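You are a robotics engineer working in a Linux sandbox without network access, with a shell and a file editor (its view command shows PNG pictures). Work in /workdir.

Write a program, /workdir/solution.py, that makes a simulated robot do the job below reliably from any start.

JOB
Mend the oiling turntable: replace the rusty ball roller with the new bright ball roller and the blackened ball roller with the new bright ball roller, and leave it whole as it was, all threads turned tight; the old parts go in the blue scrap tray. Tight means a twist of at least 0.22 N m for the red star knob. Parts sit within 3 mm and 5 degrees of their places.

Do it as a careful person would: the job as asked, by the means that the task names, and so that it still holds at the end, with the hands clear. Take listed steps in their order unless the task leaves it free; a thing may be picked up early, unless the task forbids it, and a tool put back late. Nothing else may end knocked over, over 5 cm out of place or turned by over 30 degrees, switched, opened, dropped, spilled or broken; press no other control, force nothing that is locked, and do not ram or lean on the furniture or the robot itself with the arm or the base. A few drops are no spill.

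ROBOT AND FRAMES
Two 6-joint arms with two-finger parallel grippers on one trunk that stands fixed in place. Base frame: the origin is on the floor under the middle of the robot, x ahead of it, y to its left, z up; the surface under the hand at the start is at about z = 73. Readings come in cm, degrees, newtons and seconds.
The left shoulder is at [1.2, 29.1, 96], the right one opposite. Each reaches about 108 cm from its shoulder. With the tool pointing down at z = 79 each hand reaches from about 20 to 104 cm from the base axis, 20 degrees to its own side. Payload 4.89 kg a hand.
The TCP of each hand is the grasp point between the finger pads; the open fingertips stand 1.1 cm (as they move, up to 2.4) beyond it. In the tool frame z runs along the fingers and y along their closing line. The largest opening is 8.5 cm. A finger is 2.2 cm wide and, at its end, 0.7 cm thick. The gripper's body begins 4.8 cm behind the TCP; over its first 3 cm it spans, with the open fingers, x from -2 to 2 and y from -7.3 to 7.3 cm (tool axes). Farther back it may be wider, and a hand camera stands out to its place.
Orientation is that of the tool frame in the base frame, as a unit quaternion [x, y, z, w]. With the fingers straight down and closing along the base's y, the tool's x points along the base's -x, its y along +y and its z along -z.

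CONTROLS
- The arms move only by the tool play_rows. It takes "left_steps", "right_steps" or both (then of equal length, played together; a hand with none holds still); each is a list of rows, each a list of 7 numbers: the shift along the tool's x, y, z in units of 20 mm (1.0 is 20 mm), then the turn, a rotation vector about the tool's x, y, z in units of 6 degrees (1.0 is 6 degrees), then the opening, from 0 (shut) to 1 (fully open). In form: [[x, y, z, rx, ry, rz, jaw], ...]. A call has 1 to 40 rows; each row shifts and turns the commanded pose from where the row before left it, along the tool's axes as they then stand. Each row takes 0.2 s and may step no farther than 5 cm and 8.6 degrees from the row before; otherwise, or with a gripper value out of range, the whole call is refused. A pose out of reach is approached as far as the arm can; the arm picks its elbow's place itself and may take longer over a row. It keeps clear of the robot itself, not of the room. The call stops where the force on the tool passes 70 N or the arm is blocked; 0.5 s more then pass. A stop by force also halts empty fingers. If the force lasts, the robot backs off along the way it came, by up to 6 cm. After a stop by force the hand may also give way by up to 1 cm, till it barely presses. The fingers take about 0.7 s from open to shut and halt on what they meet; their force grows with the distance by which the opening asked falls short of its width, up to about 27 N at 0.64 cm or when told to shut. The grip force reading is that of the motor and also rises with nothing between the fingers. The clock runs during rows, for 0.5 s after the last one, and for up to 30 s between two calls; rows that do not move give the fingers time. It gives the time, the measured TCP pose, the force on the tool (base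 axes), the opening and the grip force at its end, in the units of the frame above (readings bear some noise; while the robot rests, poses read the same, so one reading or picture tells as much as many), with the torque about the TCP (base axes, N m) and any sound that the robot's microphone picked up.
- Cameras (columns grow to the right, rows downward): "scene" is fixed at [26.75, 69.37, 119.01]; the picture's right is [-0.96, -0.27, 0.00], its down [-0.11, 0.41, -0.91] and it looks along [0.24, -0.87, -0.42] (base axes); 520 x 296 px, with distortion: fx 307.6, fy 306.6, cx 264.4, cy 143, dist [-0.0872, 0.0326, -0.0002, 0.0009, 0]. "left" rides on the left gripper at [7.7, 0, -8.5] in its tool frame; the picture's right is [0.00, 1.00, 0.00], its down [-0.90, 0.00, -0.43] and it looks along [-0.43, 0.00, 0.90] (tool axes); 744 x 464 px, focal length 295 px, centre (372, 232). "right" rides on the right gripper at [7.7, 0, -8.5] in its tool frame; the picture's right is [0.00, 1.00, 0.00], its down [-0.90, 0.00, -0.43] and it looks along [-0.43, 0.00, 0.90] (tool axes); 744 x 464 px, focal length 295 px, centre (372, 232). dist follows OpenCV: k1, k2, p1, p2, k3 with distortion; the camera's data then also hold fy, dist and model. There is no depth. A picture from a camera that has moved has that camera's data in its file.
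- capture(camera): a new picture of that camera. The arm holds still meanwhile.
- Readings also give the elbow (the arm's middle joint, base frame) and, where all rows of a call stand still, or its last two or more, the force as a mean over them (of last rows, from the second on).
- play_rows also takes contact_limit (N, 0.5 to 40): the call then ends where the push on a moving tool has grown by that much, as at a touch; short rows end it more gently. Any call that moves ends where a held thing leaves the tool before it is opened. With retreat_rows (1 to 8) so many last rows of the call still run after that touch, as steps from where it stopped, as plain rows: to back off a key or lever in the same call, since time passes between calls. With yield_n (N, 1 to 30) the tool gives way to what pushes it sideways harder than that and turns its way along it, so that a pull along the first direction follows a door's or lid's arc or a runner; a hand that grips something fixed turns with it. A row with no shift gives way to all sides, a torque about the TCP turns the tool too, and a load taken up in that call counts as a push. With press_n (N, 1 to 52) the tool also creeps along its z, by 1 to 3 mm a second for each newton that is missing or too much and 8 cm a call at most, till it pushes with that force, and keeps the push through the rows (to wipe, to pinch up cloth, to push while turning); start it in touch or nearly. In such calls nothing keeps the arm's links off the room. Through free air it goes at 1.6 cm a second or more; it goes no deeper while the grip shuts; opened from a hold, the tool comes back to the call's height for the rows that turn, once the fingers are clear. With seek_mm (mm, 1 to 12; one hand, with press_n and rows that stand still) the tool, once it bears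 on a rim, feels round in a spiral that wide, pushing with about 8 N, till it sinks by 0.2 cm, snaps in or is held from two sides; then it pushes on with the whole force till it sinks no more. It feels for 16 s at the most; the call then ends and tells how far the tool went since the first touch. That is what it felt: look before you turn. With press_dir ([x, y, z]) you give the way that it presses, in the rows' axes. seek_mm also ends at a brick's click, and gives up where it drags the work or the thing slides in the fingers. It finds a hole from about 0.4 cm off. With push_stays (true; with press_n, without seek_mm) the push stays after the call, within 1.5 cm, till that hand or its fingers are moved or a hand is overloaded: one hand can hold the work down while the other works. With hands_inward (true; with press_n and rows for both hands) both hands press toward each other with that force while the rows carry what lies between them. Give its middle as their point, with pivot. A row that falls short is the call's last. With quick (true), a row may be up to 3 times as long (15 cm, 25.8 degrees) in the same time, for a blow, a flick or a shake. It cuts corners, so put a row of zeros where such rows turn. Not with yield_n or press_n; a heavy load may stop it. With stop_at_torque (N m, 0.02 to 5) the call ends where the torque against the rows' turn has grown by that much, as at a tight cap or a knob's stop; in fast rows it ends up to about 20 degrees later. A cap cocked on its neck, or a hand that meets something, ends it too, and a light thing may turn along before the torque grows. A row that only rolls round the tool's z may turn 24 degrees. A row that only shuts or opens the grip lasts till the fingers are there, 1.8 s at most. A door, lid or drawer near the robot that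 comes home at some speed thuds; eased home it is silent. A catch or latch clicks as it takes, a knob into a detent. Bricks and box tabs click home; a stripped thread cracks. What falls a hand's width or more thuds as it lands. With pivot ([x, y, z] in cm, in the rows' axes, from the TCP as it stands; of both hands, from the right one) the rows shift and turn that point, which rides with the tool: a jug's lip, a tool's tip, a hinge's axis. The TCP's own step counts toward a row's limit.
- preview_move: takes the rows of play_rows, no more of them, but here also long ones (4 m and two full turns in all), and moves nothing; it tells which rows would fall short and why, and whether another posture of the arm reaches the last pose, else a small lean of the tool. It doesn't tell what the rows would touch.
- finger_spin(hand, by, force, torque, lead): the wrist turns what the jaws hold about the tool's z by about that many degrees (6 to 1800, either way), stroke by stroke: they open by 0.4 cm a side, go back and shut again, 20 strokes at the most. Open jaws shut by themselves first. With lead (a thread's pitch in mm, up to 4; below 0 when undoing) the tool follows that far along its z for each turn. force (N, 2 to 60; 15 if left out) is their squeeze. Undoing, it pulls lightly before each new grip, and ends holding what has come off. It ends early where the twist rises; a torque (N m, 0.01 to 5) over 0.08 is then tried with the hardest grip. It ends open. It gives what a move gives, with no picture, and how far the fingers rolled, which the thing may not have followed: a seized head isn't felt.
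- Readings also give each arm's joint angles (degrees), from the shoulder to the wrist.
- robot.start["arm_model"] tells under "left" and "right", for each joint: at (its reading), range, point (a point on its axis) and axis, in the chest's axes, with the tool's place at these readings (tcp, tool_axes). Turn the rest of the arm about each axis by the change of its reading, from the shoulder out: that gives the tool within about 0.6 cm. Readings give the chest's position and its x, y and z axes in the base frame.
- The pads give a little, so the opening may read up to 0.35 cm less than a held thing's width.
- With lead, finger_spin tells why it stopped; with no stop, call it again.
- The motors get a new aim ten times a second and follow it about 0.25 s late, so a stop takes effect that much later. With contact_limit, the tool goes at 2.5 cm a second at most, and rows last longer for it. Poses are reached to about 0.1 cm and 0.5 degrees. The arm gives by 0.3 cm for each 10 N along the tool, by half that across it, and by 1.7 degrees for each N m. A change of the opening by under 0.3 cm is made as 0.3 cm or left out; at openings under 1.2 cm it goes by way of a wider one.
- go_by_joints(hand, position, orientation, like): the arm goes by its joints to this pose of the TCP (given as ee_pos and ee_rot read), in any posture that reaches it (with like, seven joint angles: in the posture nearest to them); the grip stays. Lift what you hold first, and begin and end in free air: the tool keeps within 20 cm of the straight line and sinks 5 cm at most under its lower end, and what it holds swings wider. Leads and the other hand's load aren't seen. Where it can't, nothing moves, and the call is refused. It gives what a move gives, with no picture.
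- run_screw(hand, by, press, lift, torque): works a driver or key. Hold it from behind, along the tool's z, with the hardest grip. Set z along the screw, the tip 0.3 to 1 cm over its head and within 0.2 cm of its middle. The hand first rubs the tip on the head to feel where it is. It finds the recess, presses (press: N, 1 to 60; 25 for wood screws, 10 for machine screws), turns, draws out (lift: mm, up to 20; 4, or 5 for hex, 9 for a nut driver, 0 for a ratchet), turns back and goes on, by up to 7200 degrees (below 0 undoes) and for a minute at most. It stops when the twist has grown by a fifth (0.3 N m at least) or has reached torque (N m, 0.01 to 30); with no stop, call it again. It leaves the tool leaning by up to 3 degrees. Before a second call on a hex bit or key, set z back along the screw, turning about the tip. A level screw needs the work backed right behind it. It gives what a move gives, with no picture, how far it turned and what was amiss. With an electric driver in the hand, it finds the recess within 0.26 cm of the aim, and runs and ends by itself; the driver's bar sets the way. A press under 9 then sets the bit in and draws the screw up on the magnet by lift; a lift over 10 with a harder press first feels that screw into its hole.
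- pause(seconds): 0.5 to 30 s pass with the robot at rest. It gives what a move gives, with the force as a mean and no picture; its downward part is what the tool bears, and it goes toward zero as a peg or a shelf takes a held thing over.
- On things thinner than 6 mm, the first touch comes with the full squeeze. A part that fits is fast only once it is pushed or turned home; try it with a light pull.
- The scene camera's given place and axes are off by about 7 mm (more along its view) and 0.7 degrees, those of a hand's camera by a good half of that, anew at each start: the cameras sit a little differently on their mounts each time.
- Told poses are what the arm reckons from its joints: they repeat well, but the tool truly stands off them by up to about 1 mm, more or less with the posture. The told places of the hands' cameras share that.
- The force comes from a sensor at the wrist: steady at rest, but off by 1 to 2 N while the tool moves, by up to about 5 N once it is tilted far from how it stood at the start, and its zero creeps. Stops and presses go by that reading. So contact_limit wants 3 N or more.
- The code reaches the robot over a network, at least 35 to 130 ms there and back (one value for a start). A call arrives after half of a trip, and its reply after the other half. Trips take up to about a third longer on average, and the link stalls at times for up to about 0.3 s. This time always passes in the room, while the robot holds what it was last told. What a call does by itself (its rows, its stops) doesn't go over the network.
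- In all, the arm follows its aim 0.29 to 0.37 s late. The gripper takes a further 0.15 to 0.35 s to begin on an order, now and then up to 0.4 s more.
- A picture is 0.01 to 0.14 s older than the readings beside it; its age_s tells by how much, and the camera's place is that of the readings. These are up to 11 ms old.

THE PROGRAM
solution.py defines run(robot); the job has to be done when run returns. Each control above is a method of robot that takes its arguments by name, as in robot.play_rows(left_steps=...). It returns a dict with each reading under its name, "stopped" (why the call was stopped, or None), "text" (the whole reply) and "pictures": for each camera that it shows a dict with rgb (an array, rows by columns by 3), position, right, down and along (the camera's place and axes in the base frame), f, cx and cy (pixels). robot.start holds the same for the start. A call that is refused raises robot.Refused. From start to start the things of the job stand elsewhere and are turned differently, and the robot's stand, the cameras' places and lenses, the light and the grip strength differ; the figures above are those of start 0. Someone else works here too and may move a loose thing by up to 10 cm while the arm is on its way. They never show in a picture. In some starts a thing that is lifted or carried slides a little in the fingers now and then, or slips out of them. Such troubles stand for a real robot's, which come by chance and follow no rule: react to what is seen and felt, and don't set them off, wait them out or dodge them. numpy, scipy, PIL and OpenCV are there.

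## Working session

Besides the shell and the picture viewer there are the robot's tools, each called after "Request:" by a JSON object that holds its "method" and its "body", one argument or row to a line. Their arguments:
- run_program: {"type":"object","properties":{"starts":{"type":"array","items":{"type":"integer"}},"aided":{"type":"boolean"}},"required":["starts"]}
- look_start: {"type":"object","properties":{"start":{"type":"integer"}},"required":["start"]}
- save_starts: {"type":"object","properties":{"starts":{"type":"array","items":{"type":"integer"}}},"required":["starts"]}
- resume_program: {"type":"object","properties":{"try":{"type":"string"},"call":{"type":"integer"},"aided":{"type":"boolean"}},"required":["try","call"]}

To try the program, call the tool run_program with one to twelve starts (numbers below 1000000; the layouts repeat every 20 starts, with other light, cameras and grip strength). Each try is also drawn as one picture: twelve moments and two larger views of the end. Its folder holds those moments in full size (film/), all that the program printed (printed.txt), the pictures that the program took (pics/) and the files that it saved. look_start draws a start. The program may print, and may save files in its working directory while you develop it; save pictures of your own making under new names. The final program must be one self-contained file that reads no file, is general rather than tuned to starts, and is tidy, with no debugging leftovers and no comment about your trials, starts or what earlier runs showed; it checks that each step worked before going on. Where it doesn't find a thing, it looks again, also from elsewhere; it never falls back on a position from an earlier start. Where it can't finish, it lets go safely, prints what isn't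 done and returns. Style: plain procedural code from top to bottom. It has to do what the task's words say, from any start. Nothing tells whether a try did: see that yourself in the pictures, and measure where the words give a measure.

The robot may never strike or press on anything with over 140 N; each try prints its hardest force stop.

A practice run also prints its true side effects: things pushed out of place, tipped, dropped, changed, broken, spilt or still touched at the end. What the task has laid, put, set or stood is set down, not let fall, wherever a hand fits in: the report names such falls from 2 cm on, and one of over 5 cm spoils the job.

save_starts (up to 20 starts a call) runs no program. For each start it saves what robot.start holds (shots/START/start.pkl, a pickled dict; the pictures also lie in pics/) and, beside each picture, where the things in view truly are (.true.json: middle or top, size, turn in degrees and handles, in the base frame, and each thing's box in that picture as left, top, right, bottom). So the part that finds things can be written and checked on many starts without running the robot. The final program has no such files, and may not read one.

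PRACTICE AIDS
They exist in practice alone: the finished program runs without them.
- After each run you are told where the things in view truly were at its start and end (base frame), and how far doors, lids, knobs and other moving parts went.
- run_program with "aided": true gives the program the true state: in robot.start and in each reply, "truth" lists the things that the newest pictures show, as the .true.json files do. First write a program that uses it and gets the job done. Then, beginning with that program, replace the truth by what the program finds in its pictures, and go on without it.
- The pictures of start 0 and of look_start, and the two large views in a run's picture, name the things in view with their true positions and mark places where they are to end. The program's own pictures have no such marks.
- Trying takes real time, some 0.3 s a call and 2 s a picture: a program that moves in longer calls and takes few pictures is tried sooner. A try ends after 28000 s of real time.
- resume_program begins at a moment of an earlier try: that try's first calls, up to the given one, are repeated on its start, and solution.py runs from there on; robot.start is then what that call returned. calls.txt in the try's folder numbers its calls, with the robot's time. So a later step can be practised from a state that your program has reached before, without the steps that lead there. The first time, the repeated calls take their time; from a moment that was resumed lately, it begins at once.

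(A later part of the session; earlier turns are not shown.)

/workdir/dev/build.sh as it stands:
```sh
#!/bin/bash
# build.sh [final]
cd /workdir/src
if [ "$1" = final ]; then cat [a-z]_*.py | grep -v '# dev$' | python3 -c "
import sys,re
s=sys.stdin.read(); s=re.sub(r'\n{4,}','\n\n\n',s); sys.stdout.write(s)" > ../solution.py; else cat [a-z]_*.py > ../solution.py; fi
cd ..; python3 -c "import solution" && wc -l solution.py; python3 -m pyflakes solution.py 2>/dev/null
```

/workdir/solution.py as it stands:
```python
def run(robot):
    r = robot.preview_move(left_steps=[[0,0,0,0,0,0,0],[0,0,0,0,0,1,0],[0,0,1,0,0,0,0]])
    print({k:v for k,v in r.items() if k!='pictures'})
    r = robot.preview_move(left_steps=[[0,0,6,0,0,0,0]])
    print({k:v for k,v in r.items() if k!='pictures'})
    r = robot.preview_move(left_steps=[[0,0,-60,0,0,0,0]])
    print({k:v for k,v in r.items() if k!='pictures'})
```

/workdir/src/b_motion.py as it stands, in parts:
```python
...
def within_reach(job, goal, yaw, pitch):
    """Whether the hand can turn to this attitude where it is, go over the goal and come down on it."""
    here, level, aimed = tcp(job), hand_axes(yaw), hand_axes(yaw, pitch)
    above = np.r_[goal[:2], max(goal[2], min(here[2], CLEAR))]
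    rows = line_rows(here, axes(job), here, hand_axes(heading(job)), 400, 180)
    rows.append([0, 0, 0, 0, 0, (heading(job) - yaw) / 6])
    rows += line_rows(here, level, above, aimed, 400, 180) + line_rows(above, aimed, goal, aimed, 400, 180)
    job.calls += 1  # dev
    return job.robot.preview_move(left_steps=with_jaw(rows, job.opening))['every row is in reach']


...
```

Request:
{"method": "resume_program", "body": {
  "try": "012_start0",
  "call": 3
}}

```text
start 0: the program ran to its end; ended at 6 s after 3 calls; force stops 0; side effects: none; picture: runs/013_start0/film.png
truly, at the start (base frame, cm): turntable base middle [53.8, -9.4, 77.6], turned -92.0 degrees; bright ball roller middle [35.0, -33.1, 74.4], turned -126.0 degrees; bright ball roller middle [41.5, -23.1, 74.4], turned 75.0 degrees; turntable disc middle [53.8, -9.4, 80.8], turned -92.0 degrees; brass bush middle [53.8, -9.4, 78.3], turned -92.0 degrees; wide washer middle [53.8, -9.4, 81.1], turned -92.0 degrees; red star knob middle [53.8, -9.4, 82.4], turned -92.0 degrees; turn scrap top [38.9, 15.9, 73.4], turned -61.0 degrees; yellow duster middle [57.0, -46.4, 75.8], its own corners [[54.4, -43.5, 73.9], [57.6, -54.3, 73.7], [56.2, -43.4, 78.1], [58.3, -37.4, 76.5]], 18% lying open; wax brush middle [38.5, -39.5, 78.3], turned -90.0 degrees; finishing box leaflet middle [79.4, -54.5, 86.3], turned -90.0 degrees; red stain bottle middle [38.5, -46.7, 77.0], turned -90.0 degrees; blue scrap tray middle [38.9, 15.9, 74.5], turned -61.0 degrees; pale drawer middle [33.5, -5.0, 77.4], turned -83.0 degrees; finishing box middle [56.0, -55.5, 75.0], turned -90.0 degrees; turntable leaflet middle [80.6, -9.2, 86.3], turned -94.0 degrees
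truly, at the end (base frame, cm): turntable base middle [53.8, -9.4, 77.6], turned -92.0 degrees; bright ball roller middle [35.0, -33.1, 74.4], turned -126.0 degrees; bright ball roller middle [41.5, -23.1, 74.4], turned 75.0 degrees; turntable disc middle [53.8, -9.4, 80.8], turned -92.0 degrees; brass bush middle [53.8, -9.4, 78.3], turned -92.0 degrees; wide washer middle [53.8, -9.4, 81.1], turned -92.0 degrees; red star knob middle [53.8, -9.4, 82.4], turned -92.0 degrees; turn scrap top [38.9, 15.9, 73.4], turned -61.0 degrees; blue scrap tray middle [38.9, 15.9, 74.5], turned -61.0 degrees; pale drawer middle [33.5, -5.0, 77.4], turned -83.0 degrees
{'stopped': None, 'text': 'every row is in reach', 'every row is in reach': ''}
{'stopped': None, 'text': 'every row is in reach', 'every row is in reach': ''}
{'stopped': None, 'text': 'left hand would fall short: row 1 (row 1: joint 3 at its end (1 is at the shoulder); short by 75.4 cm and 0.0 degrees; no clear posture reaches the last pose from here)', 'left hand would fall short': 'row 1 (row 1: joint 3 at its end (1 is at the shoulder); short by 75.4 cm and 0.0 degrees; no clear posture reaches the last pose from here)'}
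```

```bash
cd /workdir; sed -i "s/    return job.robot.preview_move(left_steps=with_jaw(rows, job.opening))\['every row is in reach'\]/    return 'every row is in reach' in job.robot.preview_move(left_steps=with_jaw(rows, job.opening))['text']/" src/b_motion.py; grep -n "every row" src/b_motion.py; bash dev/build.sh; for s in 1 22 23; do cut -c1-230 runs/012_start$s/log.txt | grep -v "measure\|closed\|undone\|pull T"; done
```

```text
132:    return 'every row is in reach' in job.robot.preview_move(left_steps=with_jaw(rows, job.opening))['text']
1168 solution.py
   0.0 #0 ===== find the things of the job real 0
  21.4 #18 turntable [ 48.6 -18.    0. ] 0.36 grey [ 5.09 -0.08 -0.  ]
  39.5 #38 mount [-0.11  0.34 -0.74] [-0.35  0.32  0.09] stud [ 49.08 -18.49   0.  ] disc [-0.01  0.03] bench 73.0 share 0.9 T [49.1, -18.5, 77.6] y-80.0 t0
  51.8 #44 mount [-0.11  0.32 -0.7 ] [-0.35  0.32  0.1 ] stud [ 49.08 -18.49   0.  ] disc [-0.    0.03] bench 72.95 share 0.9 T [49.1, -18.5, 77.6] y-80.0 t0
  51.8 #44 tray [31.78 12.28] [10.42 13.1 ] 25.35 T [32.0, 12.2, 74.5] y-66.0 t0
  51.8 #44    spot first new roller [ 27.85 -27.55   0.6 ] score 0.65
  51.8 #44    spot second new roller [ 34.3  -38.65   0.  ] score 0.63
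  51.8 #44 ===== take off the knob real 102
  51.8 #44 spot disc [50.4  4. ] free 12.01
  61.3 #49    spot knob [ 49.08 -18.49   8.3 ] score 0.61
  61.3 #49 FOUND knob [ 49.08 -18.48   8.29] share 0.85 T [49.1, -18.5, 82.4] y-80.0 t0
  73.9 #56 broke p [ 49.12 -18.45  11.04] F [0.8, 1.6, 8.7] Tz -0.04 gap 4.0 gf 35.7 J7 -117.2 
 156.0 #100 pull False p [ 49.08 -18.49  12.26] F [-0.6, 0.1, -0.4] Tz 0.01 gap 4.0 gf 35.3 J7 164.6 
 156.0 #100 spot knob [ 41.6 -34. ] free 7.2
 157.9 #102 carried knob p [ 49.07 -18.49  12.84] F [-0.8, -0.5, -0.4] Tz -0.01 gap 4.0 gf 36.3 J7 165.3 
 162.5 #104 carried knob p [ 41.51 -33.99  12.84] F [-0.3, -0.3, -0.6] Tz -0.02 gap 4.0 gf 36.4 J7 55.5 
 162.5 #132 GAVE UP the hand cannot reach the place of the knob
 162.5 #132 spot knob [ 38. -30.] free 6.22
 165.2 #133 carried knob p [ 38.07 -29.97  12.91] F [0.1, -0.8, -0.1] Tz -0.01 gap 4.0 gf 36.1 J7 55.9 
 169.9 #135 set down knob -0.05 p [ 37.97 -29.97   2.6 ] F [-0.1, -0.5, 0.6] Tz -0.02 gap 4.0 gf 35.9 J7 56.4 stopped in row 9 (left hand): the force on the tool changed by as much
 171.2 #136 let go knob [ 37.96 -29.99  -0.05] p [ 37.97 -29.97   2.6 ] F [-0.2, -0.7, -0.3] Tz -0.02 gap 5.35 gf 0.1 J7 56.4 
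 174.6 #138 END real 389
   0.0 #0 ===== find the things of the job real 0
  21.4 #18 turntable [ 51.8 -13.6   0. ] 0.36 grey [ 5.08 -0.05  0.01]
  40.2 #38 mount [ 0.1   0.24 -0.82] [-0.74 -0.2  -0.02] stud [ 52.33 -13.76   0.  ] disc [-0.01  0.01] bench 73.0 share 0.89 T [52.3, -13.8, 77.6] y-82.0 t0
  53.1 #44 mount [ 0.1   0.21 -0.77] [-0.74 -0.2  -0.01] stud [ 52.33 -13.75   0.  ] disc [-0.01  0.01] bench 72.94 share 0.89 T [52.3, -13.8, 77.6] y-82.0 t0
  53.1 #44 tray [41.37 16.09] [ 9.95 12.9 ] 17.65 T [41.4, 16.0, 74.5] y-73.0 t0
  53.1 #44    spot first new roller [ 31.75 -23.65   0.6 ] score 0.68
  53.1 #44    spot second new roller [ 32.5 -18.1   0.6] score 0.67
  53.1 #44 ===== take off the knob real 100
  53.1 #44 spot disc [56.4 25.6] free 12.03
  62.9 #49    spot knob [ 52.41 -13.67   8.  ] score 0.51
  62.9 #49 FOUND knob [ 52.34 -13.76   8.3 ] share 1.0 T [52.3, -13.8, 82.4] y-82.0 t0
  75.5 #56 broke p [ 52.31 -13.77  10.92] F [-2.0, 2.0, 8.4] Tz -0.04 gap 3.97 gf 35.5 J7 -117.1 
 172.3 #107 pull False p [ 52.35 -13.72  12.33] F [0.0, -0.1, -0.5] Tz -0.02 gap 3.99 gf 35.2 J7 164.9 
 172.3 #107 spot knob [50.4  3.6] free 7.52
 174.2 #109 carried knob p [ 52.36 -13.73  12.89] F [0.0, 0.2, -0.4] Tz -0.03 gap 3.99 gf 35.7 J7 164.9 
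 180.2 #112 carried knob p [50.31  3.66 14.99] F [-0.1, 0.0, -0.5] Tz 0.0 gap 3.99 gf 35.9 J7 27.5 
 180.2 #140 GAVE UP the hand cannot reach the place of the knob
 180.2 #140 spot knob [ 41.2 -25.2] free 6.21
 185.9 #141 carried knob p [ 41.35 -25.15  15.  ] F [0.2, 0.2, 0.2] Tz 0.0 gap 3.99 gf 35.4 J7 52.5 
 190.7 #143 set down knob 0.02 p [ 41.23 -25.19   2.67] F [0.5, 0.0, 1.1] Tz 0.0 gap 3.99 gf 36.3 J7 52.2 stopped in row 9 (left hand): the force on the tool changed by as much
 192.0 #144 let go knob [ 41.21 -25.22   0.02] p [ 41.23 -25.19   2.66] F [0.6, 0.3, 0.6] Tz -0.01 gap 5.35 gf 0.1 J7 52.2 
 195.5 #146 END real 427
   0.0 #0 ===== find the things of the job real 0
  21.5 #18 turntable [55.4 -9.2  0. ] 0.42 grey [ 5.09 -0.03  0.01]
  40.4 #38 mount [-0.06 -0.08  0.91] [-0.64  0.46  0.07] stud [55.7  -9.06  0.  ] disc [-0.    0.02] bench 73.0 share 0.89 T [55.7, -9.1, 77.6] y-85.0 t0
  52.8 #44 mount [-0.06 -0.09  0.94] [-0.63  0.46  0.06] stud [55.7  -9.06  0.  ] disc [-0.    0.02] bench 72.97 share 0.89 T [55.7, -9.1, 77.6] y-85.0 t0
  52.8 #44 tray [34.62  7.51] [ 9.84 12.79] 19.09 T [34.6, 7.4, 74.5] y-71.0 t0
  52.8 #44    spot first new roller [ 38.8  -32.05   0.6 ] score 0.7
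  52.8 #44    spot second new roller [ 31.9 -35.8   0. ] score 0.65
  52.8 #44 ===== take off the knob real 103
  52.8 #44 spot disc [51.2 12.4] free 12.03
  62.6 #49    spot knob [55.7  -9.06  8.3 ] score 0.97
  62.6 #49 FOUND knob [55.68 -9.08  8.35] share 0.98 T [55.7, -9.1, 82.4] y-85.0 t0
  74.2 #56 broke p [55.71 -9.11 11.05] F [-2.6, -1.0, 10.0] Tz -0.05 gap 3.92 gf 32.6 J7 -117.1 
 154.9 #100 pull False p [55.69 -9.1  12.18] F [0.1, 0.2, -0.9] Tz -0.01 gap 3.81 gf 33.3 J7 165.0 
 154.9 #100 spot knob [ 55.6 -26.4] free 7.6
 156.8 #102 carried knob p [55.69 -9.08 12.9 ] F [0.0, 0.0, -0.8] Tz -0.02 gap 3.81 gf 33.1 J7 165.0 
 161.4 #104 carried knob p [ 55.59 -26.41  12.92] F [0.0, 0.0, -0.5] Tz -0.01 gap 3.81 gf 32.5 J7 45.0 
 161.4 #132 GAVE UP the hand cannot reach the place of the knob
 161.4 #132 spot knob [ 41.6 -16.4] free 6.09
 165.9 #133 carried knob p [ 41.66 -16.43  12.9 ] F [0.4, 0.0, -0.1] Tz -0.01 gap 3.81 gf 32.8 J7 47.3 
 170.7 #135 set down knob -0.25 p [ 41.6  -16.34   2.4 ] F [0.4, 0.3, 1.2] Tz 0.0 gap 3.81 gf 33.3 J7 47.3 stopped in row 9 (left hand): the force on the tool changed by as much
 172.0 #136 let go knob [ 41.62 -16.38  -0.25] p [ 41.59 -16.34   2.39] F [0.4, 0.0, 0.4] Tz 0.0 gap 5.28 gf 0.1 J7 47.3 
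 175.4 #138 END real 391
```

Request:
{"method": "run_program", "body": {
  "starts": [0,1,22,23,24,25],
  "aided": true
}}

```text
start 0: the program ran to its end; ended at 673 s after 468 calls; force stops 0; side effects: none; picture: runs/014_start0/film.png
truly, at the start (base frame, cm): turntable base middle [53.8, -9.4, 77.6], turned -92.0 degrees; bright ball roller middle [35.0, -33.1, 74.4], turned -126.0 degrees; bright ball roller middle [41.5, -23.1, 74.4], turned 75.0 degrees; turntable disc middle [53.8, -9.4, 80.8], turned -92.0 degrees; brass bush middle [53.8, -9.4, 78.3], turned -92.0 degrees; wide washer middle [53.8, -9.4, 81.1], turned -92.0 degrees; red star knob middle [53.8, -9.4, 82.4], turned -92.0 degrees; turn scrap top [38.9, 15.9, 73.4], turned -61.0 degrees; yellow duster middle [57.0, -46.4, 75.8], its own corners [[54.4, -43.5, 73.9], [57.6, -54.3, 73.7], [56.2, -43.4, 78.1], [58.3, -37.4, 76.5]], 18% lying open; wax brush middle [38.5, -39.5, 78.3], turned -90.0 degrees; finishing box leaflet middle [79.4, -54.5, 86.3], turned -90.0 degrees; red stain bottle middle [38.5, -46.7, 77.0], turned -90.0 degrees; blue scrap tray middle [38.9, 15.9, 74.5], turned -61.0 degrees; pale drawer middle [33.5, -5.0, 77.4], turned -83.0 degrees; finishing box middle [56.0, -55.5, 75.0], turned -90.0 degrees; turntable leaflet middle [80.6, -9.2, 86.3], turned -94.0 degrees
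truly, at the end (base frame, cm): turntable base middle [53.8, -9.4, 77.6], turned -92.0 degrees; bright ball roller middle [52.0, -2.9, 75.9], turned -92.0 degrees; turntable disc middle [53.9, -9.5, 80.8], turned -92.0 degrees; wide washer middle [53.8, -9.5, 81.1], turned -93.0 degrees; red star knob middle [53.8, -9.4, 82.4], turned 33.0 degrees; rusty ball roller middle [40.0, 14.0, 74.8], turned -162.0 degrees; blackened ball roller middle [37.8, 17.9, 74.8], turned -152.0 degrees; turn scrap top [38.9, 15.9, 73.4], turned -61.0 degrees; turntable leaflet middle [80.6, -9.2, 86.3], turned -94.0 degrees; pale drawer middle [33.5, -5.0, 77.4], turned -83.0 degrees; blue scrap tray middle [38.9, 15.9, 74.5], turned -61.0 degrees; spare roller holder middle [34.9, -21.0, 73.9], turned -93.0 degrees; wax brush middle [38.5, -39.5, 78.3], turned -90.0 degrees
The turntable is mended; the knob took a twist of 0.25 N m.

start 1: the program ran to its end; ended at 618 s after 449 calls; force stops 0; side effects: none; picture: runs/014_start1/film.png
truly, at the start (base frame, cm): turntable base middle [49.1, -18.5, 77.6], turned -80.0 degrees; bright ball roller middle [28.0, -27.6, 75.0], turned -87.0 degrees; bright ball roller middle [34.4, -38.7, 74.4], turned -47.0 degrees; bright ball roller middle [46.0, -12.5, 75.9], turned -80.0 degrees; turntable disc middle [49.1, -18.5, 80.8], turned -80.0 degrees; brass bush middle [49.1, -18.5, 78.3], turned -80.0 degrees; wide washer middle [49.1, -18.5, 81.1], turned -80.0 degrees; red star knob middle [49.1, -18.5, 82.4], turned -80.0 degrees; turn scrap top [32.0, 12.2, 73.4], turned -66.0 degrees; yellow duster middle [52.0, -51.4, 75.8], its own corners [[49.4, -48.5, 73.9], [52.6, -59.3, 73.7], [51.2, -48.4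, 78.1], [53.3, -42.4, 76.5]], 18% lying open; finishing box leaflet middle [74.4, -59.5, 86.3], turned -90.0 degrees; finishing box middle [51.0, -60.5, 75.0], turned -90.0 degrees; turntable leaflet middle [72.7, -11.4, 86.3], turned -90.0 degrees; wax brush middle [33.5, -44.5, 78.3], turned -90.0 degrees; blue scrap tray middle [32.0, 12.2, 74.5], turned -66.0 degrees; red stain bottle middle [33.5, -51.7, 77.0], turned -90.0 degrees
truly, at the end (base frame, cm): turntable base middle [49.2, -18.6, 77.6], turned -80.0 degrees; bright ball roller middle [46.0, -12.6, 75.9], turned -80.0 degrees; turntable disc middle [49.2, -18.6, 80.8], turned -80.0 degrees; wide washer middle [49.2, -18.6, 81.1], turned -79.0 degrees; red star knob middle [49.2, -18.6, 82.4], turned 40.0 degrees; rusty ball roller middle [32.9, 10.2, 74.8], turned -150.0 degrees; blackened ball roller middle [31.2, 14.3, 74.8], turned -169.0 degrees; turn scrap top [32.0, 12.2, 73.4], turned -66.0 degrees; turntable leaflet middle [72.7, -11.4, 86.3], turned -90.0 degrees; pale drawer middle [28.5, -10.0, 77.4], turned -83.0 degrees; spare roller holder middle [28.1, -30.4, 73.9], turned -87.0 degrees; blue scrap tray middle [32.0, 12.2, 74.5], turned -66.0 degrees; wax brush middle [33.5, -44.5, 78.3], turned -90.0 degrees; yellow duster middle [52.0, -51.4, 75.8], its own corners [[49.4, -48.5, 73.9], [52.6, -59.3, 73.7], [51.2, -48.4, 78.1], [53.3, -42.4, 76.5]], 18% lying open
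The turntable is mended; the knob took a twist of 0.36 N m.

start 22: the program ran to its end; ended at 656 s after 469 calls; force stops 0; side effects: none; picture: runs/014_start22/film.png
truly, at the start (base frame, cm): turntable base middle [52.3, -13.8, 77.6], turned -82.0 degrees; bright ball roller middle [32.5, -18.2, 75.0], turned -98.0 degrees; bright ball roller middle [51.2, -20.5, 75.9], turned -82.0 degrees; bright ball roller middle [31.7, -23.7, 75.0], turned -98.0 degrees; turntable disc middle [52.3, -13.8, 80.8], turned -82.0 degrees; brass bush middle [52.3, -13.8, 78.3], turned -82.0 degrees; wide washer middle [52.3, -13.8, 81.1], turned -82.0 degrees; red star knob middle [52.3, -13.8, 82.4], turned -82.0 degrees; turn scrap top [41.4, 16.0, 73.4], turned -73.0 degrees; turntable leaflet middle [76.7, -0.1, 86.3], turned -92.0 degrees; yellow duster middle [57.0, -41.4, 75.8], its own corners [[54.4, -38.5, 73.9], [57.6, -49.3, 73.7], [56.2, -38.4, 78.1], [58.3, -32.4, 76.5]], 18% lying open; blue scrap tray middle [41.4, 16.0, 74.5], turned -73.0 degrees; wax brush middle [38.5, -34.5, 78.3], turned -90.0 degrees; red stain bottle middle [38.5, -41.7, 77.0], turned -90.0 degrees; pale drawer middle [33.5, 0.0, 77.4], turned -83.0 degrees; finishing box leaflet middle [79.4, -49.5, 86.3], turned -90.0 degrees
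truly, at the end (base frame, cm): turntable base middle [52.4, -13.7, 77.6], turned -81.0 degrees; bright ball roller middle [51.3, -20.4, 75.9], turned -81.0 degrees; turntable disc middle [52.5, -13.7, 80.8], turned -83.0 degrees; brass bush middle [52.5, -13.7, 78.3], turned -82.0 degrees; wide washer middle [52.5, -13.7, 81.1], turned -81.0 degrees; red star knob middle [52.4, -13.7, 82.4], turned 45.0 degrees; rusty ball roller middle [42.1, 14.0, 74.8], turned -151.0 degrees; blackened ball roller middle [40.8, 18.2, 74.8], turned -151.0 degrees; turn scrap top [41.4, 16.0, 73.4], turned -73.0 degrees; turntable leaflet middle [76.7, -0.1, 86.3], turned -92.0 degrees; pale drawer middle [33.5, 0.0, 77.4], turned -83.0 degrees; spare roller holder middle [32.1, -20.9, 73.9], turned -98.0 degrees; blue scrap tray middle [41.4, 16.0, 74.5], turned -73.0 degrees; wax brush middle [38.5, -34.5, 78.3], turned -90.0 degrees; yellow duster middle [57.0, -41.4, 75.8], its own corners [[54.4, -38.5, 73.9], [57.6, -49.3, 73.7], [56.2, -38.4, 78.1], [58.3, -32.4, 76.5]], 18% lying open; red stain bottle middle [38.5, -41.7, 77.0], turned -90.0 degrees
The turntable is mended; the knob took a twist of 0.23 N m.

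start 23: the program ran to its end; ended at 659 s after 486 calls; force stops 0; side effects: none; picture: runs/014_start23/film.png
truly, at the start (base frame, cm): turntable base middle [55.7, -9.1, 77.6], turned -85.0 degrees; bright ball roller middle [32.0, -35.9, 74.4], turned 171.0 degrees; bright ball roller middle [38.9, -32.2, 75.0], turned -82.0 degrees; turntable disc middle [55.7, -9.1, 80.8], turned -85.0 degrees; brass bush middle [55.7, -9.1, 78.3], turned -85.0 degrees; wide washer middle [55.7, -9.1, 81.1], turned -85.0 degrees; red star knob middle [55.7, -9.1, 82.4], turned -85.0 degrees; turn scrap top [34.6, 7.4, 73.4], turned -71.0 degrees; wax brush middle [38.5, -44.5, 78.3], turned -90.0 degrees; spare roller holder middle [38.5, -29.4, 73.9], turned -82.0 degrees; yellow duster middle [57.0, -51.4, 75.8], its own corners [[54.4, -48.5, 73.9], [57.6, -59.3, 73.7], [56.2, -48.4, 78.1], [58.3, -42.4, 76.5]], 18% lying open; folded green t-shirt middle [71.8, 43.6, 75.9], turned -89.0 degrees; turntable leaflet middle [78.7, -13.0, 86.3], turned -93.0 degrees; pale drawer middle [33.5, -10.0, 77.4], turned -83.0 degrees; red stain bottle middle [38.5, -51.7, 77.0], turned -90.0 degrees; folded green t-shirt middle [73.6, 44.1, 73.9], turned -91.0 degrees
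truly, at the end (base frame, cm): turntable base middle [55.8, -9.1, 77.6], turned -85.0 degrees; turntable disc middle [55.7, -9.1, 80.8], turned -79.0 degrees; wide washer middle [55.7, -9.1, 81.1], turned -83.0 degrees; red star knob middle [55.8, -9.1, 82.4], turned 27.0 degrees; rusty ball roller middle [35.4, 5.4, 74.8], turned -154.0 degrees; blackened ball roller middle [33.8, 9.5, 74.8], turned -165.0 degrees; turn scrap top [34.7, 7.4, 73.4], turned -71.0 degrees; turntable leaflet middle [78.7, -13.0, 86.3], turned -93.0 degrees; pale drawer middle [33.5, -10.0, 77.4], turned -83.0 degrees; blue scrap tray middle [34.7, 7.4, 74.5], turned -71.0 degrees; spare roller holder middle [38.5, -29.4, 73.9], turned -82.0 degrees
Trying again: a part is not where it was last seen.
The turntable is mended; the knob took a twist of 0.41 N m.

start 24: the program ran to its end; ended at 661 s after 459 calls; force stops 0; side effects: none; picture: runs/014_start24/film.png
truly, at the start (base frame, cm): turntable base middle [54.6, -24.4, 77.6], turned -82.0 degrees; bright ball roller middle [36.2, -36.7, 74.4], turned -95.0 degrees; bright ball roller middle [35.6, -27.9, 75.0], turned -80.0 degrees; turntable disc middle [54.6, -24.4, 80.8], turned -82.0 degrees; brass bush middle [54.6, -24.4, 78.3], turned -82.0 degrees; wide washer middle [54.6, -24.4, 81.1], turned -82.0 degrees; red star knob middle [54.6, -24.4, 82.4], turned -82.0 degrees; turn scrap top [44.6, 3.3, 73.4], turned -146.0 degrees; yellow duster middle [57.0, -51.4, 75.8], its own corners [[54.4, -48.5, 73.9], [57.6, -59.3, 73.7], [56.2, -48.5, 78.1], [58.3, -42.4, 76.5]], 18% lying open; finishing box leaflet middle [79.4, -59.5, 86.3], turned -90.0 degrees; finishing box middle [56.0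, -60.5, 75.0], turned -90.0 degrees; wax brush middle [38.5, -44.5, 78.3], turned -90.0 degrees; red stain bottle middle [38.5, -51.7, 77.0], turned -90.0 degrees; cork block middle [38.5, -58.9, 76.5], turned -90.0 degrees; yellow oil bottle middle [38.5, -66.1, 77.8], turned -90.0 degrees; turntable leaflet middle [78.6, -10.1, 86.3], turned -94.0 degrees
truly, at the end (base frame, cm): turntable base middle [54.5, -24.4, 77.6], turned -83.0 degrees; turntable disc middle [54.5, -24.4, 80.8], turned -83.0 degrees; wide washer middle [54.6, -24.4, 81.1], turned -61.0 degrees; red star knob middle [54.5, -24.4, 82.4], turned 35.0 degrees; rusty ball roller middle [46.4, 4.5, 74.8], turned -52.0 degrees; blackened ball roller middle [42.8, 2.1, 74.8], turned -52.0 degrees; turn scrap top [44.7, 3.3, 73.4], turned -146.0 degrees; turntable leaflet middle [78.6, -10.1, 86.3], turned -94.0 degrees; pale drawer middle [33.5, -10.0, 77.4], turned -83.0 degrees; spare roller holder middle [35.1, -25.1, 73.9], turned -80.0 degrees; blue scrap tray middle [44.7, 3.3, 74.5], turned -146.0 degrees; wax brush middle [38.5, -44.5, 78.3], turned -90.0 degrees; yellow duster middle [57.0, -51.4, 75.8], its own corners [[54.4, -48.5, 73.9], [57.6, -59.3, 73.7], [56.2, -48.5, 78.1], [58.3, -42.4, 76.5]], 18% lying open; red stain bottle middle [38.5, -51.7, 77.0], turned -90.0 degrees; black stain bottle middle [31.0, -48.1, 77.0], turned -90.0 degrees
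The turntable is mended; the knob took a twist of 0.33 N m.

start 25: the program ran to its end; ended at 601 s after 440 calls; force stops 0; side effects: none; picture: runs/014_start25/film.png
truly, at the start (base frame, cm): turntable base middle [50.8, -12.0, 77.6], turned -86.0 degrees; bright ball roller middle [34.4, -19.0, 74.4], turned -9.0 degrees; bright ball roller middle [34.8, -11.0, 74.4], turned -142.0 degrees; turntable disc middle [50.8, -12.0, 80.8], turned -86.0 degrees; brass bush middle [50.8, -12.0, 78.3], turned -86.0 degrees; wide washer middle [50.8, -12.0, 81.1], turned -86.0 degrees; red star knob middle [50.8, -12.0, 82.4], turned -86.0 degrees; turn scrap top [34.8, 26.9, 73.4], turned -65.0 degrees; yellow duster middle [52.0, -36.4, 75.8], its own corners [[49.4, -33.5, 73.9], [52.6, -44.3, 73.7], [51.2, -33.5, 78.1], [53.3, -27.4, 76.5]], 18% lying open; wax brush middle [33.5, -29.5, 78.3], turned -90.0 degrees; red stain bottle middle [33.5, -36.7, 77.0], turned -90.0 degrees; finishing box middle [51.0, -45.5, 75.0], turned -90.0 degrees; finishing box leaflet middle [74.4, -44.5, 86.3], turned -90.0 degrees; cork block middle [33.5, -43.9, 76.5], turned -90.0 degrees; turntable leaflet middle [74.2, 2.3, 86.3], turned -93.0 degrees; yellow oil bottle middle [33.5, -51.1, 77.8], turned -90.0 degrees
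truly, at the end (base frame, cm): turntable base middle [50.8, -12.0, 77.6], turned -86.0 degrees; turntable disc middle [50.8, -12.1, 80.8], turned -86.0 degrees; wide washer middle [50.8, -12.0, 81.1], turned -85.0 degrees; red star knob middle [50.8, -12.0, 82.4], turned 38.0 degrees; rusty ball roller middle [35.7, 25.0, 74.8], turned -143.0 degrees; blackened ball roller middle [33.8, 29.0, 74.8], turned -156.0 degrees; turn scrap top [34.8, 26.9, 73.4], turned -65.0 degrees; turntable leaflet middle [74.2, 2.3, 86.3], turned -93.0 degrees; pale drawer middle [28.5, 5.0, 77.4], turned -83.0 degrees; wax brush middle [33.5, -29.5, 78.3], turned -90.0 degrees; spare roller holder middle [27.9, -19.2, 73.9], turned -84.0 degrees; yellow duster middle [52.0, -36.4, 75.8], its own corners [[49.4, -33.5, 73.9], [52.6, -44.3, 73.7], [51.2, -33.5, 78.1], [53.3, -27.4, 76.5]], 18% lying open; red stain bottle middle [33.5, -36.7, 77.0], turned -90.0 degrees; black stain bottle middle [26.0, -33.1, 77.0], turned -90.0 degrees; blue scrap tray middle [34.8, 26.9, 74.5], turned -65.0 degrees
The turntable is mended; the knob took a twist of 0.31 N m.
```

```bash
cd /workdir; cut -c1-260 runs/014_start0/log.txt | grep -v "measure\|undone\|pull T\|closed knob\|   pocket\|   spot\|carried\|attitude"
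```

```text
   0.0 #0 ===== find the things of the job real 0
  22.3 #18 turntable [53.8 -9.2  0. ] 0.46 grey [ 5.03 -0.09  0.01]
  42.3 #38 mount [-0.57  0.19 -0.19] [ 0.31  0.6  -0.53] stud [53.84 -9.4   0.  ] disc [-0.    0.01] bench 73.0 share 0.89 T [53.8, -9.4, 77.6] y-92.0 t0
  55.0 #44 mount [-0.57  0.2  -0.2 ] [ 0.31  0.6  -0.53] stud [53.84 -9.4   0.  ] disc [-0.    0.01] bench 73.01 share 0.89 T [53.8, -9.4, 77.6] y-92.0 t0
  55.0 #44 tray [38.92 15.82] [ 9.83 12.82] 29.05 T [38.9, 15.9, 74.5] y-61.0 t0
  55.0 #44 ===== take off the knob real 82
  55.0 #44 spot disc [58.4 13.6] free 12.03
  64.9 #49 FOUND knob [53.83 -9.39  8.28] share 0.84 T [53.8, -9.4, 82.4] y-92.0 t0
  78.0 #56 broke p [53.8  -9.37 10.95] F [-1.0, 1.4, 6.5] Tz -0.02 gap 3.81 gf 26.4 J7 -117.5 
 164.6 #100 pull False p [53.8  -9.37 12.26] F [-0.3, 0.4, -1.0] Tz 0.0 gap 3.81 gf 27.1 J7 164.8 
 164.6 #100 spot knob [ 53.6 -26.8] free 7.6
 173.9 #108 HOLD knob score 0.97 fixed [ 0.03 -0.06 -0.  ] 0.85 loose [ 0.43 -0.09 -0.36] 3.01 0.88 offset [ 0.   -0.    2.65] at [ 53.53 -26.8   12.38] T [53.5, -26.8, 86.5] y-73.0 t0
 179.0 #110 set down knob -0.07 p [ 53.63 -26.78   2.58] F [-0.3, 0.0, 1.2] Tz -0.01 gap 3.81 gf 26.6 J7 46.0 stopped in row 9 (left hand): the force on the tool changed by as much
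 180.4 #111 let go knob [ 53.59 -26.85  -0.07] p [ 53.63 -26.78   2.58] F [-0.4, -0.1, 0.5] Tz 0.0 gap 5.31 gf 0.2 J7 46.0 
 185.9 #116 FOUND knob [ 53.56 -26.8   -0.05] share 1.0 T [53.6, -26.8, 74.0] y-72.0 t0
 185.9 #116 ===== take off the washer real 329
 185.9 #116 spot disc [58.4 13.6] free 12.03
 189.5 #120 FOUND washer [53.82 -9.39  7.87] share 0.66 T [53.8, -9.4, 81.1] y-92.0 t0
 197.8 #127 closed washer p [53.82 -9.33 10.04] F [-0.4, 0.5, 0.0] Tz 0.03 gap 3.39 gf 26.9 J7 36.1 
 197.8 #128 HOLD washer score 0.56 fixed [-0.09  0.05  0.  ] 0.68 loose [-0.18  0.05  0.12] -0.79 0.7 offset [ 0.01 -0.06  2.17] at [53.9  -9.34  7.87] T [53.8, -9.3, 81.2] y-92.0 t1
 197.8 #128 spot washer [41.6  2. ] free 6.79
 204.5 #134 HOLD washer score 0.87 fixed [ 0.03 -0.04 -0.  ] 0.79 loose [ 0.03 -0.03 -0.02] -1.67 0.9 offset [-0.08 -0.01  2.17] at [41.54  1.92 10.16] T [41.5, 2.0, 83.5] y-102.0 t0
 209.3 #136 set down washer 0.17 p [41.56  2.03  2.34] F [-0.2, 0.2, 1.0] Tz 0.03 gap 3.39 gf 27.0 J7 23.6 stopped in row 9 (left hand): the force on the tool changed by as much
 210.7 #137 let go washer [41.6   1.97  0.17] p [41.56  2.04  2.34] F [-0.5, 0.2, -0.3] Tz 0.03 gap 4.8 gf 0.1 J7 23.6 
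 215.8 #142 FOUND washer [41.58  1.98 -0.14] share 0.99 T [41.6, 2.0, 73.2] y-103.0 t0
 215.8 #142 ===== take off the disc real 392
 215.8 #142 spot disc [58.4 13.6] free 12.03
 219.7 #146 FOUND disc [53.84 -9.4   4.28] share 0.87 T [53.8, -9.4, 80.8] y-92.0 t0
 229.7 #154 closed disc p [53.74 -9.39  7.77] F [-0.4, -0.4, -0.4] Tz -0.01 gap 4.35 gf 27.5 J7 6.2 
 229.7 #155 HOLD disc score 0.5 fixed [ 0.01 -0.03 -0.  ] 0.47 loose [ 0.01 -0.04 -0.05] -0.27 0.66 offset [-0.08  0.02  3.48] at [53.79 -9.42  4.28] T [53.8, -9.4, 80.8] y-92.0 t0
 235.6 #158 HOLD disc score 0.5 fixed [-0.02 -0.02 -0.  ] 0.49 loose [-0.03 -0.03 -0.05] -0.38 0.64 offset [-0.07 -0.01  3.48] at [58.56 13.45 11.84] T [58.6, 13.5, 88.4] y-93.0 t0
 241.0 #160 set down disc -0.07 p [58.32 13.72  3.42] F [-0.8, 0.4, -1.6] Tz 0.03 gap 4.35 gf 26.9 J7 -14.6 stopped in row 12 (left hand): the force on the tool changed by as muc
 242.4 #161 let go disc [58.38 13.65 -0.07] p [58.31 13.72  3.42] F [-0.4, 0.1, 0.0] Tz 0.01 gap 5.79 gf 0.1 J7 -14.6 
 247.9 #166 FOUND disc [58.37 13.62 -0.1 ] share 0.88 T [58.4, 13.7, 76.5] y-92.0 t0
 247.9 #166 ===== find the worn rollers real 456
 252.1 #170 BASE [53.82 -9.42 -0.  ] 33.75 ['steel', 'steel', 'rust', 'steel', 'soot'] T [53.8, -9.4, 77.6] y-92.0 t0
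 252.1 #170 ===== replace the rusty roller real 463
 255.3 #174 FOUND rusty roller [47.02 -9.12  1.52] share 0.97 T [47.0, -9.1, 75.9] y-92.0 t0
 259.2 #178 tray [38.88 15.9 ] [ 9.98 12.88] 29.05 T [38.9, 15.9, 74.5] y-61.0 t0
 268.4 #185 closed rusty roller p [47.02 -9.18  5.24] F [-0.7, 0.8, -0.1] Tz 0.04 gap 2.76 gf 27.1 J7 49.5 
 268.4 #186 HOLD rusty roller score 0.79 fixed [ 0.   -0.04 -0.  ] 0.91 loose [-0.16 -0.03  0.16] -1.14 0.92 offset [-0.02  0.04  3.72] at [47.01 -9.18  1.52] T [47.1, -9.1, 75.9] y-92.0 t0
 276.2 #192 HOLD rusty roller score 0.81 fixed [-0.06 -0.08 -0.  ] 0.9 loose [-0.18 -0.07  0.11] -1.02 0.9 offset [-0.02 -0.01  3.72] at [39.97 13.9   5.27] T [40.0, 13.9, 79.7] y-163.0 t0
 276.2 #192 tray floor 88 0.95
 280.3 #194 set down rusty roller 0.01 p [39.96 14.05  4.13] F [-0.1, -0.1, 0.4] Tz 0.03 gap 2.76 gf 26.4 J7 -38.4 stopped in row 9 (left hand): the force on the tool changed by as much
 281.6 #195 let go rusty roller [39.91 13.95  0.41] p [39.95 14.05  4.14] F [-0.4, 0.0, 0.0] Tz 0.03 gap 4.17 gf 0.0 J7 -38.4 
 288.6 #201 FOUND rusty roller [39.95 13.98  0.37] share 1.0 T [40.0, 14.0, 74.8] y-162.0 t0
 292.8 #205 BASE [53.81 -9.42 -0.  ] 33.75 ['steel', 'steel', None, 'steel', 'soot'] T [53.8, -9.4, 77.6] y-92.0 t0
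 297.1 #209 FOUND first new roller [ 34.96 -33.15  -0.  ] share 0.89 T [35.0, -33.1, 74.4] y-126.0 t0
 307.0 #217 closed first new roller p [ 34.98 -33.16   3.73] F [-0.3, 0.0, 0.4] Tz 0.04 gap 2.76 gf 27.4 J7 9.4 
 307.0 #218 HOLD first new roller score 0.71 fixed [-0.03 -0.08 -0.  ] 0.71 loose [-0.05 -0.08  0.12] 1.08 0.78 offset [ 0.02 -0.    3.73] at [ 34.92 -33.21  -0.  ] T [34.9, -33.2, 74.4] y-126.0 t0
 315.7 #224 HOLD first new roller score 0.71 fixed [-0.    0.04 -0.  ] 0.82 loose [-0.17  0.05  0.13] -1.75 0.89 offset [-0.   -0.09  3.73] at [47.14 -9.22  7.54] T [47.1, -9.2, 82.0] y-126.0 t0
 321.8 #227 fit first new roller nudge [0. 0. 0.] high -0.02 p [47.09 -9.12  5.21] F [-0.5, 0.4, 0.4] Tz 0.02 gap 2.76 gf 26.4 J7 -10.7 stopped in row 13 (left hand): the force on the tool changed by as muc
 323.2 #228 let go first new roller [47.06 -9.16  1.48] p [47.09 -9.12  5.21] F [-0.4, 0.2, 0.1] Tz 0.02 gap 4.17 gf 0.0 J7 -10.7 
 329.9 #234 FOUND first new roller [47.05 -9.14  1.41] share 0.96 T [47.1, -9.1, 75.9] y-126.0 t0
 329.9 #234 ===== replace the blackened roller real 594
 333.6 #238 FOUND blackened roller [ 59.18 -13.62   1.48] share 0.94 T [59.2, -13.6, 75.9] y-92.0 t0
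 338.5 #242 tray [38.88 15.92] [ 9.93 12.84] 29.05 T [38.9, 15.9, 74.5] y-61.0 t0
 348.6 #249 closed blackened roller p [ 59.2  -13.58   5.31] F [0.0, 0.3, -0.3] Tz 0.02 gap 2.79 gf 27.3 J7 36.3 
 348.6 #250 HOLD blackened roller score 0.77 fixed [ 0.02 -0.01 -0.  ] 0.74 loose [-0.17  0.    0.18] -1.61 0.86 offset [ 0.06 -0.04  3.82] at [ 59.14 -13.59   1.48] T [59.2, -13.6, 75.9] y-92.0 t0
 358.4 #256 HOLD blackened roller score 0.78 fixed [-0.06 -0.01  0.  ] 0.91 loose [-0.2   0.    0.12] -1.19 0.94 offset [ 0.08 -0.05  3.82] at [37.82 17.78  9.97] T [37.8, 17.8, 84.4] y-152.0 t0
 358.4 #256 tray floor 90 1.0
 363.4 #258 set down blackened roller -0.02 p [37.87 17.9   4.21] F [0.2, 0.1, 0.6] Tz 0.01 gap 2.79 gf 26.3 J7 -42.5 stopped in row 9 (left hand): the force on the tool changed by as much
 364.8 #259 let go blackened roller [37.81 17.88  0.38] p [37.87 17.9   4.22] F [-0.2, 0.3, -0.1] Tz 0.01 gap 4.17 gf 0.0 J7 -42.5 
 371.5 #265 FOUND blackened roller [37.82 17.92  0.25] share 0.98 T [37.8, 17.9, 74.8] y-152.0 t0
 375.9 #269 BASE [53.84 -9.43 -0.  ] 33.5 ['steel', 'steel', 'steel', 'steel', None] T [53.8, -9.4, 77.6] y-92.0 t0
 379.6 #273 FOUND second new roller [ 41.47 -23.1   -0.07] share 0.75 T [41.5, -23.1, 74.4] y75.0 t0
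 388.1 #280 closed second new roller p [ 41.52 -23.11   3.68] F [-0.4, 0.3, -0.4] Tz 0.04 gap 2.76 gf 26.8 J7 51.0 
 388.1 #281 HOLD second new roller score 0.55 fixed [-0.05 -0.03 -0.  ] 0.72 loose [ 0.04 -0.03 -0.02] 1.42 0.71 offset [-0.   -0.    3.75] at [ 41.57 -23.14  -0.07] T [41.5, -23.1, 74.4] y75.0 t0
 395.8 #287 HOLD second new roller score 0.63 fixed [-0.   -0.01 -0.  ] 0.88 loose [-0.12 -0.    0.05] -1.66 0.88 offset [-0.05 -0.03  3.75] at [ 59.18 -13.66   7.52] T [59.1, -13.6, 82.0] y75.0 t0
 400.9 #289 fit second new roller nudge [0. 0. 0.] high -0.08 p [ 59.15 -13.61   5.17] F [0.0, 0.7, 0.6] Tz 0.0 gap 2.76 gf 27.2 J7 36.3 stopped in row 13 (left hand): the force on the tool changed by as muc
 402.3 #290 let go second new roller [ 59.2  -13.65   1.42] p [ 59.15 -13.61   5.17] F [0.2, 0.5, 0.0] Tz 0.01 gap 4.17 gf 0.0 J7 36.3 
 407.9 #295 FOUND second new roller [ 59.15 -13.6    1.46] share 0.95 T [59.2, -13.6, 75.9] y75.0 t0
 407.9 #295 ===== put back the disc real 725
 412.0 #299 FOUND disc [58.36 13.64 -0.09] share 0.88 T [58.4, 13.7, 76.5] y-92.0 t0
 416.0 #303 BASE [53.84 -9.46 -0.  ] 33.5 ['steel', 'steel', 'steel', 'steel', 'steel'] T [53.8, -9.4, 77.6] y-92.0 t0
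 425.6 #310 closed disc p [58.41 13.69  3.39] F [0.0, 0.1, -0.2] Tz -0.03 gap 4.41 gf 26.7 J7 45.2 
 425.6 #311 HOLD disc score 0.42 fixed [ 0.02 -0.02 -0.  ] 0.36 loose [ 0.01 -0.01 -0.06] -0.23 0.61 offset [ 0.07 -0.01  3.48] at [58.36 13.62 -0.09] T [58.4, 13.7, 76.5] y-92.0 t0
 432.7 #315 HOLD disc score 0.51 fixed [-0.   -0.01 -0.  ] 0.36 loose [-0.01  0.   -0.07] -0.24 0.65 offset [ 0.08 -0.02  3.48] at [53.82 -9.58 11.78] T [53.8, -9.5, 88.4] y-92.0 t0
 432.7 #315 bush [ 0.16  0.08 -0.2 ] 0.88 T [53.9, -9.6, 85.7] y-92.0 t0
 436.4 #318 bush [ 0.12  0.12 -0.2 ] 0.87 T [53.8, -9.4, 84.1] y-92.0 t0
 441.6 #319 disc down -0.05 p [53.87 -9.4   7.73] F [-0.6, 0.9, -2.1] Tz 0.03 gap 4.41 gf 26.7 J7 66.4 stopped in row 21 (left hand): the force on the tool changed by as muc
 443.4 #320 let go disc [53.83 -9.48  4.25] p [53.87 -9.41  7.75] F [-0.7, 0.9, 0.1] Tz 0.02 gap 5.85 gf 0.1 J7 66.4 
 449.2 #326 FOUND disc [53.83 -9.47  4.28] share 0.88 T [53.8, -9.4, 80.8] y-92.0 t0
 449.2 #326 ===== put back the washer real 818
 452.8 #330 FOUND washer [41.56  1.99 -0.08] share 1.0 T [41.6, 2.0, 73.2] y-103.0 t0
 463.5 #338 closed washer p [41.6   2.    2.41] F [-0.6, 0.7, -0.2] Tz 0.01 gap 3.39 gf 27.3 J7 23.9 
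 463.5 #339 HOLD washer score 0.87 fixed [ 0.02 -0.03 -0.  ] 0.8 loose [-0.07 -0.01  0.12] -2.25 0.82 offset [-0.01 -0.02  2.43] at [41.57  1.96 -0.02] T [41.6, 2.0, 73.2] y-103.0 t0
 471.8 #345 HOLD washer score 0.78 fixed [ 0.   -0.01  0.  ] 0.6 loose [-0.14  0.02  0.18] 0.09 0.7 offset [ 0.01 -0.05  2.43] at [53.89 -9.44 13.73] T [53.9, -9.4, 86.9] y-93.0 t0
 477.2 #347 fit washer nudge [0. 0. 0.] high 0.03 p [53.85 -9.46 10.36] F [-0.5, 0.6, 0.4] Tz 0.01 gap 3.39 gf 26.5 J7 36.0 stopped in row 14 (left hand): the force on the tool changed by as muc
 478.6 #348 let go washer [53.83 -9.51  7.93] p [53.85 -9.46 10.36] F [-0.4, 0.7, 0.2] Tz 0.01 gap 4.77 gf 0.0 J7 36.0 
 483.5 #353 FOUND washer [53.85 -9.48  7.89] share 0.68 T [53.8, -9.4, 81.1] y-93.0 t0
 483.5 #353 ===== screw the knob tight real 882
 487.5 #357 FOUND knob [ 53.57 -26.84  -0.01] share 1.0 T [53.6, -26.8, 74.0] y-72.0 t0
 495.5 #365 HOLD knob score 0.97 fixed [-0.01 -0.04 -0.  ] 0.8 loose [ 0.3  -0.07 -0.26] 2.82 0.85 offset [0.02 0.01 2.66] at [ 53.57 -26.88  -0.01] T [53.6, -26.9, 74.1] y-72.0 t0
 503.6 #371 HOLD knob score 0.96 fixed [0.01 0.01 0.  ] 0.92 loose [0.   0.01 0.05] 0.7 0.92 offset [ 0.02 -0.03  2.66] at [53.89 -9.52 13.69] T [53.9, -9.5, 87.7] y-72.0 t1
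 506.7 #374 HOLD knob score 0.94 fixed [-0.01  0.06 -0.  ] 0.98 loose [ 0.23  0.05 -0.2 ] 2.38 1.0 offset [ 0.03 -0.02  2.66] at [53.89 -9.54 13.68] T [53.9, -9.5, 87.7] y52.0 t1
 510.6 #376 knob on -0.09 p [53.88 -9.4  11.77] F [-1.5, 4.5, 0.2] Tz 0.0 gap 3.81 gf 26.4 J7 159.9 stopped in row 8 (left hand): the force on the tool changed by as much
 514.6 #377 knob turned p [53.89 -9.4  11.65] F [0.0, 5.1, 4.2] Tz 0.04 gap 3.81 gf 26.0 J7 -159.7 
 528.1 #384 run down 8.99 False p [53.86 -9.38 11.55] F [-0.4, 0.8, 2.6] Tz 0.04 gap 3.87 gf 26.6 J7 -160.6 
 539.4 #390 run down 8.88 False p [53.84 -9.38 11.44] F [2.8, 2.3, 1.3] Tz 0.05 gap 3.93 gf 27.1 J7 -160.1 
 552.5 #396 run down 8.77 False p [53.91 -9.4  11.33] F [-1.5, 1.1, 1.7] Tz 0.05 gap 3.96 gf 26.9 J7 -160.1 
 565.8 #402 run down 8.66 False p [53.85 -9.39 11.22] F [1.1, 4.8, 2.1] Tz 0.03 gap 3.96 gf 26.5 J7 -159.5 
 580.1 #408 run down 8.55 False p [53.83 -9.39 11.13] F [0.0, 0.3, -0.1] Tz 0.06 gap 3.99 gf 26.8 J7 -160.5 
 598.2 #414 run down 8.44 True p [53.87 -9.36 10.88] F [0.8, 0.5, 0.3] Tz -0.1 gap 3.96 gf 26.2 J7 -82.7 stopped in row 32 (left hand): the torque grew by the amount asked; th
 609.5 #422 twists 0.0 [0.   0.11 0.04] p [53.9  -9.39 10.87] F [-4.4, 4.9, 16.3] Tz 0.04 gap 3.93 gf 26.8 J7 54.3 
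 626.5 #434 twists 0.01 [0.   0.12 0.12 0.09 0.09 0.  ] p [53.89 -9.4  10.65] F [-1.9, 4.5, 13.8] Tz 0.01 gap 3.84 gf 23.7 J7 45.4 
 643.4 #446 twists 0.02 [0.   0.11 0.12 0.14 0.12 0.07] p [53.84 -9.39 10.61] F [-3.2, 3.1, 14.8] Tz 0.09 gap 3.93 gf 25.1 J7 45.7 
 661.8 #459 twists 0.0 [0.   0.21 0.19 0.25 0.21 0.21 0.11] p [53.88 -9.37 10.61] F [-0.7, 3.8, 14.1] Tz 0.11 gap 3.96 gf 26.5 J7 42.5 
 670.7 #467 FOUND knob [53.85 -9.43  8.34] share 0.94 T [53.8, -9.4, 82.4] y33.0 t0
 672.5 #468 END real 1302
```

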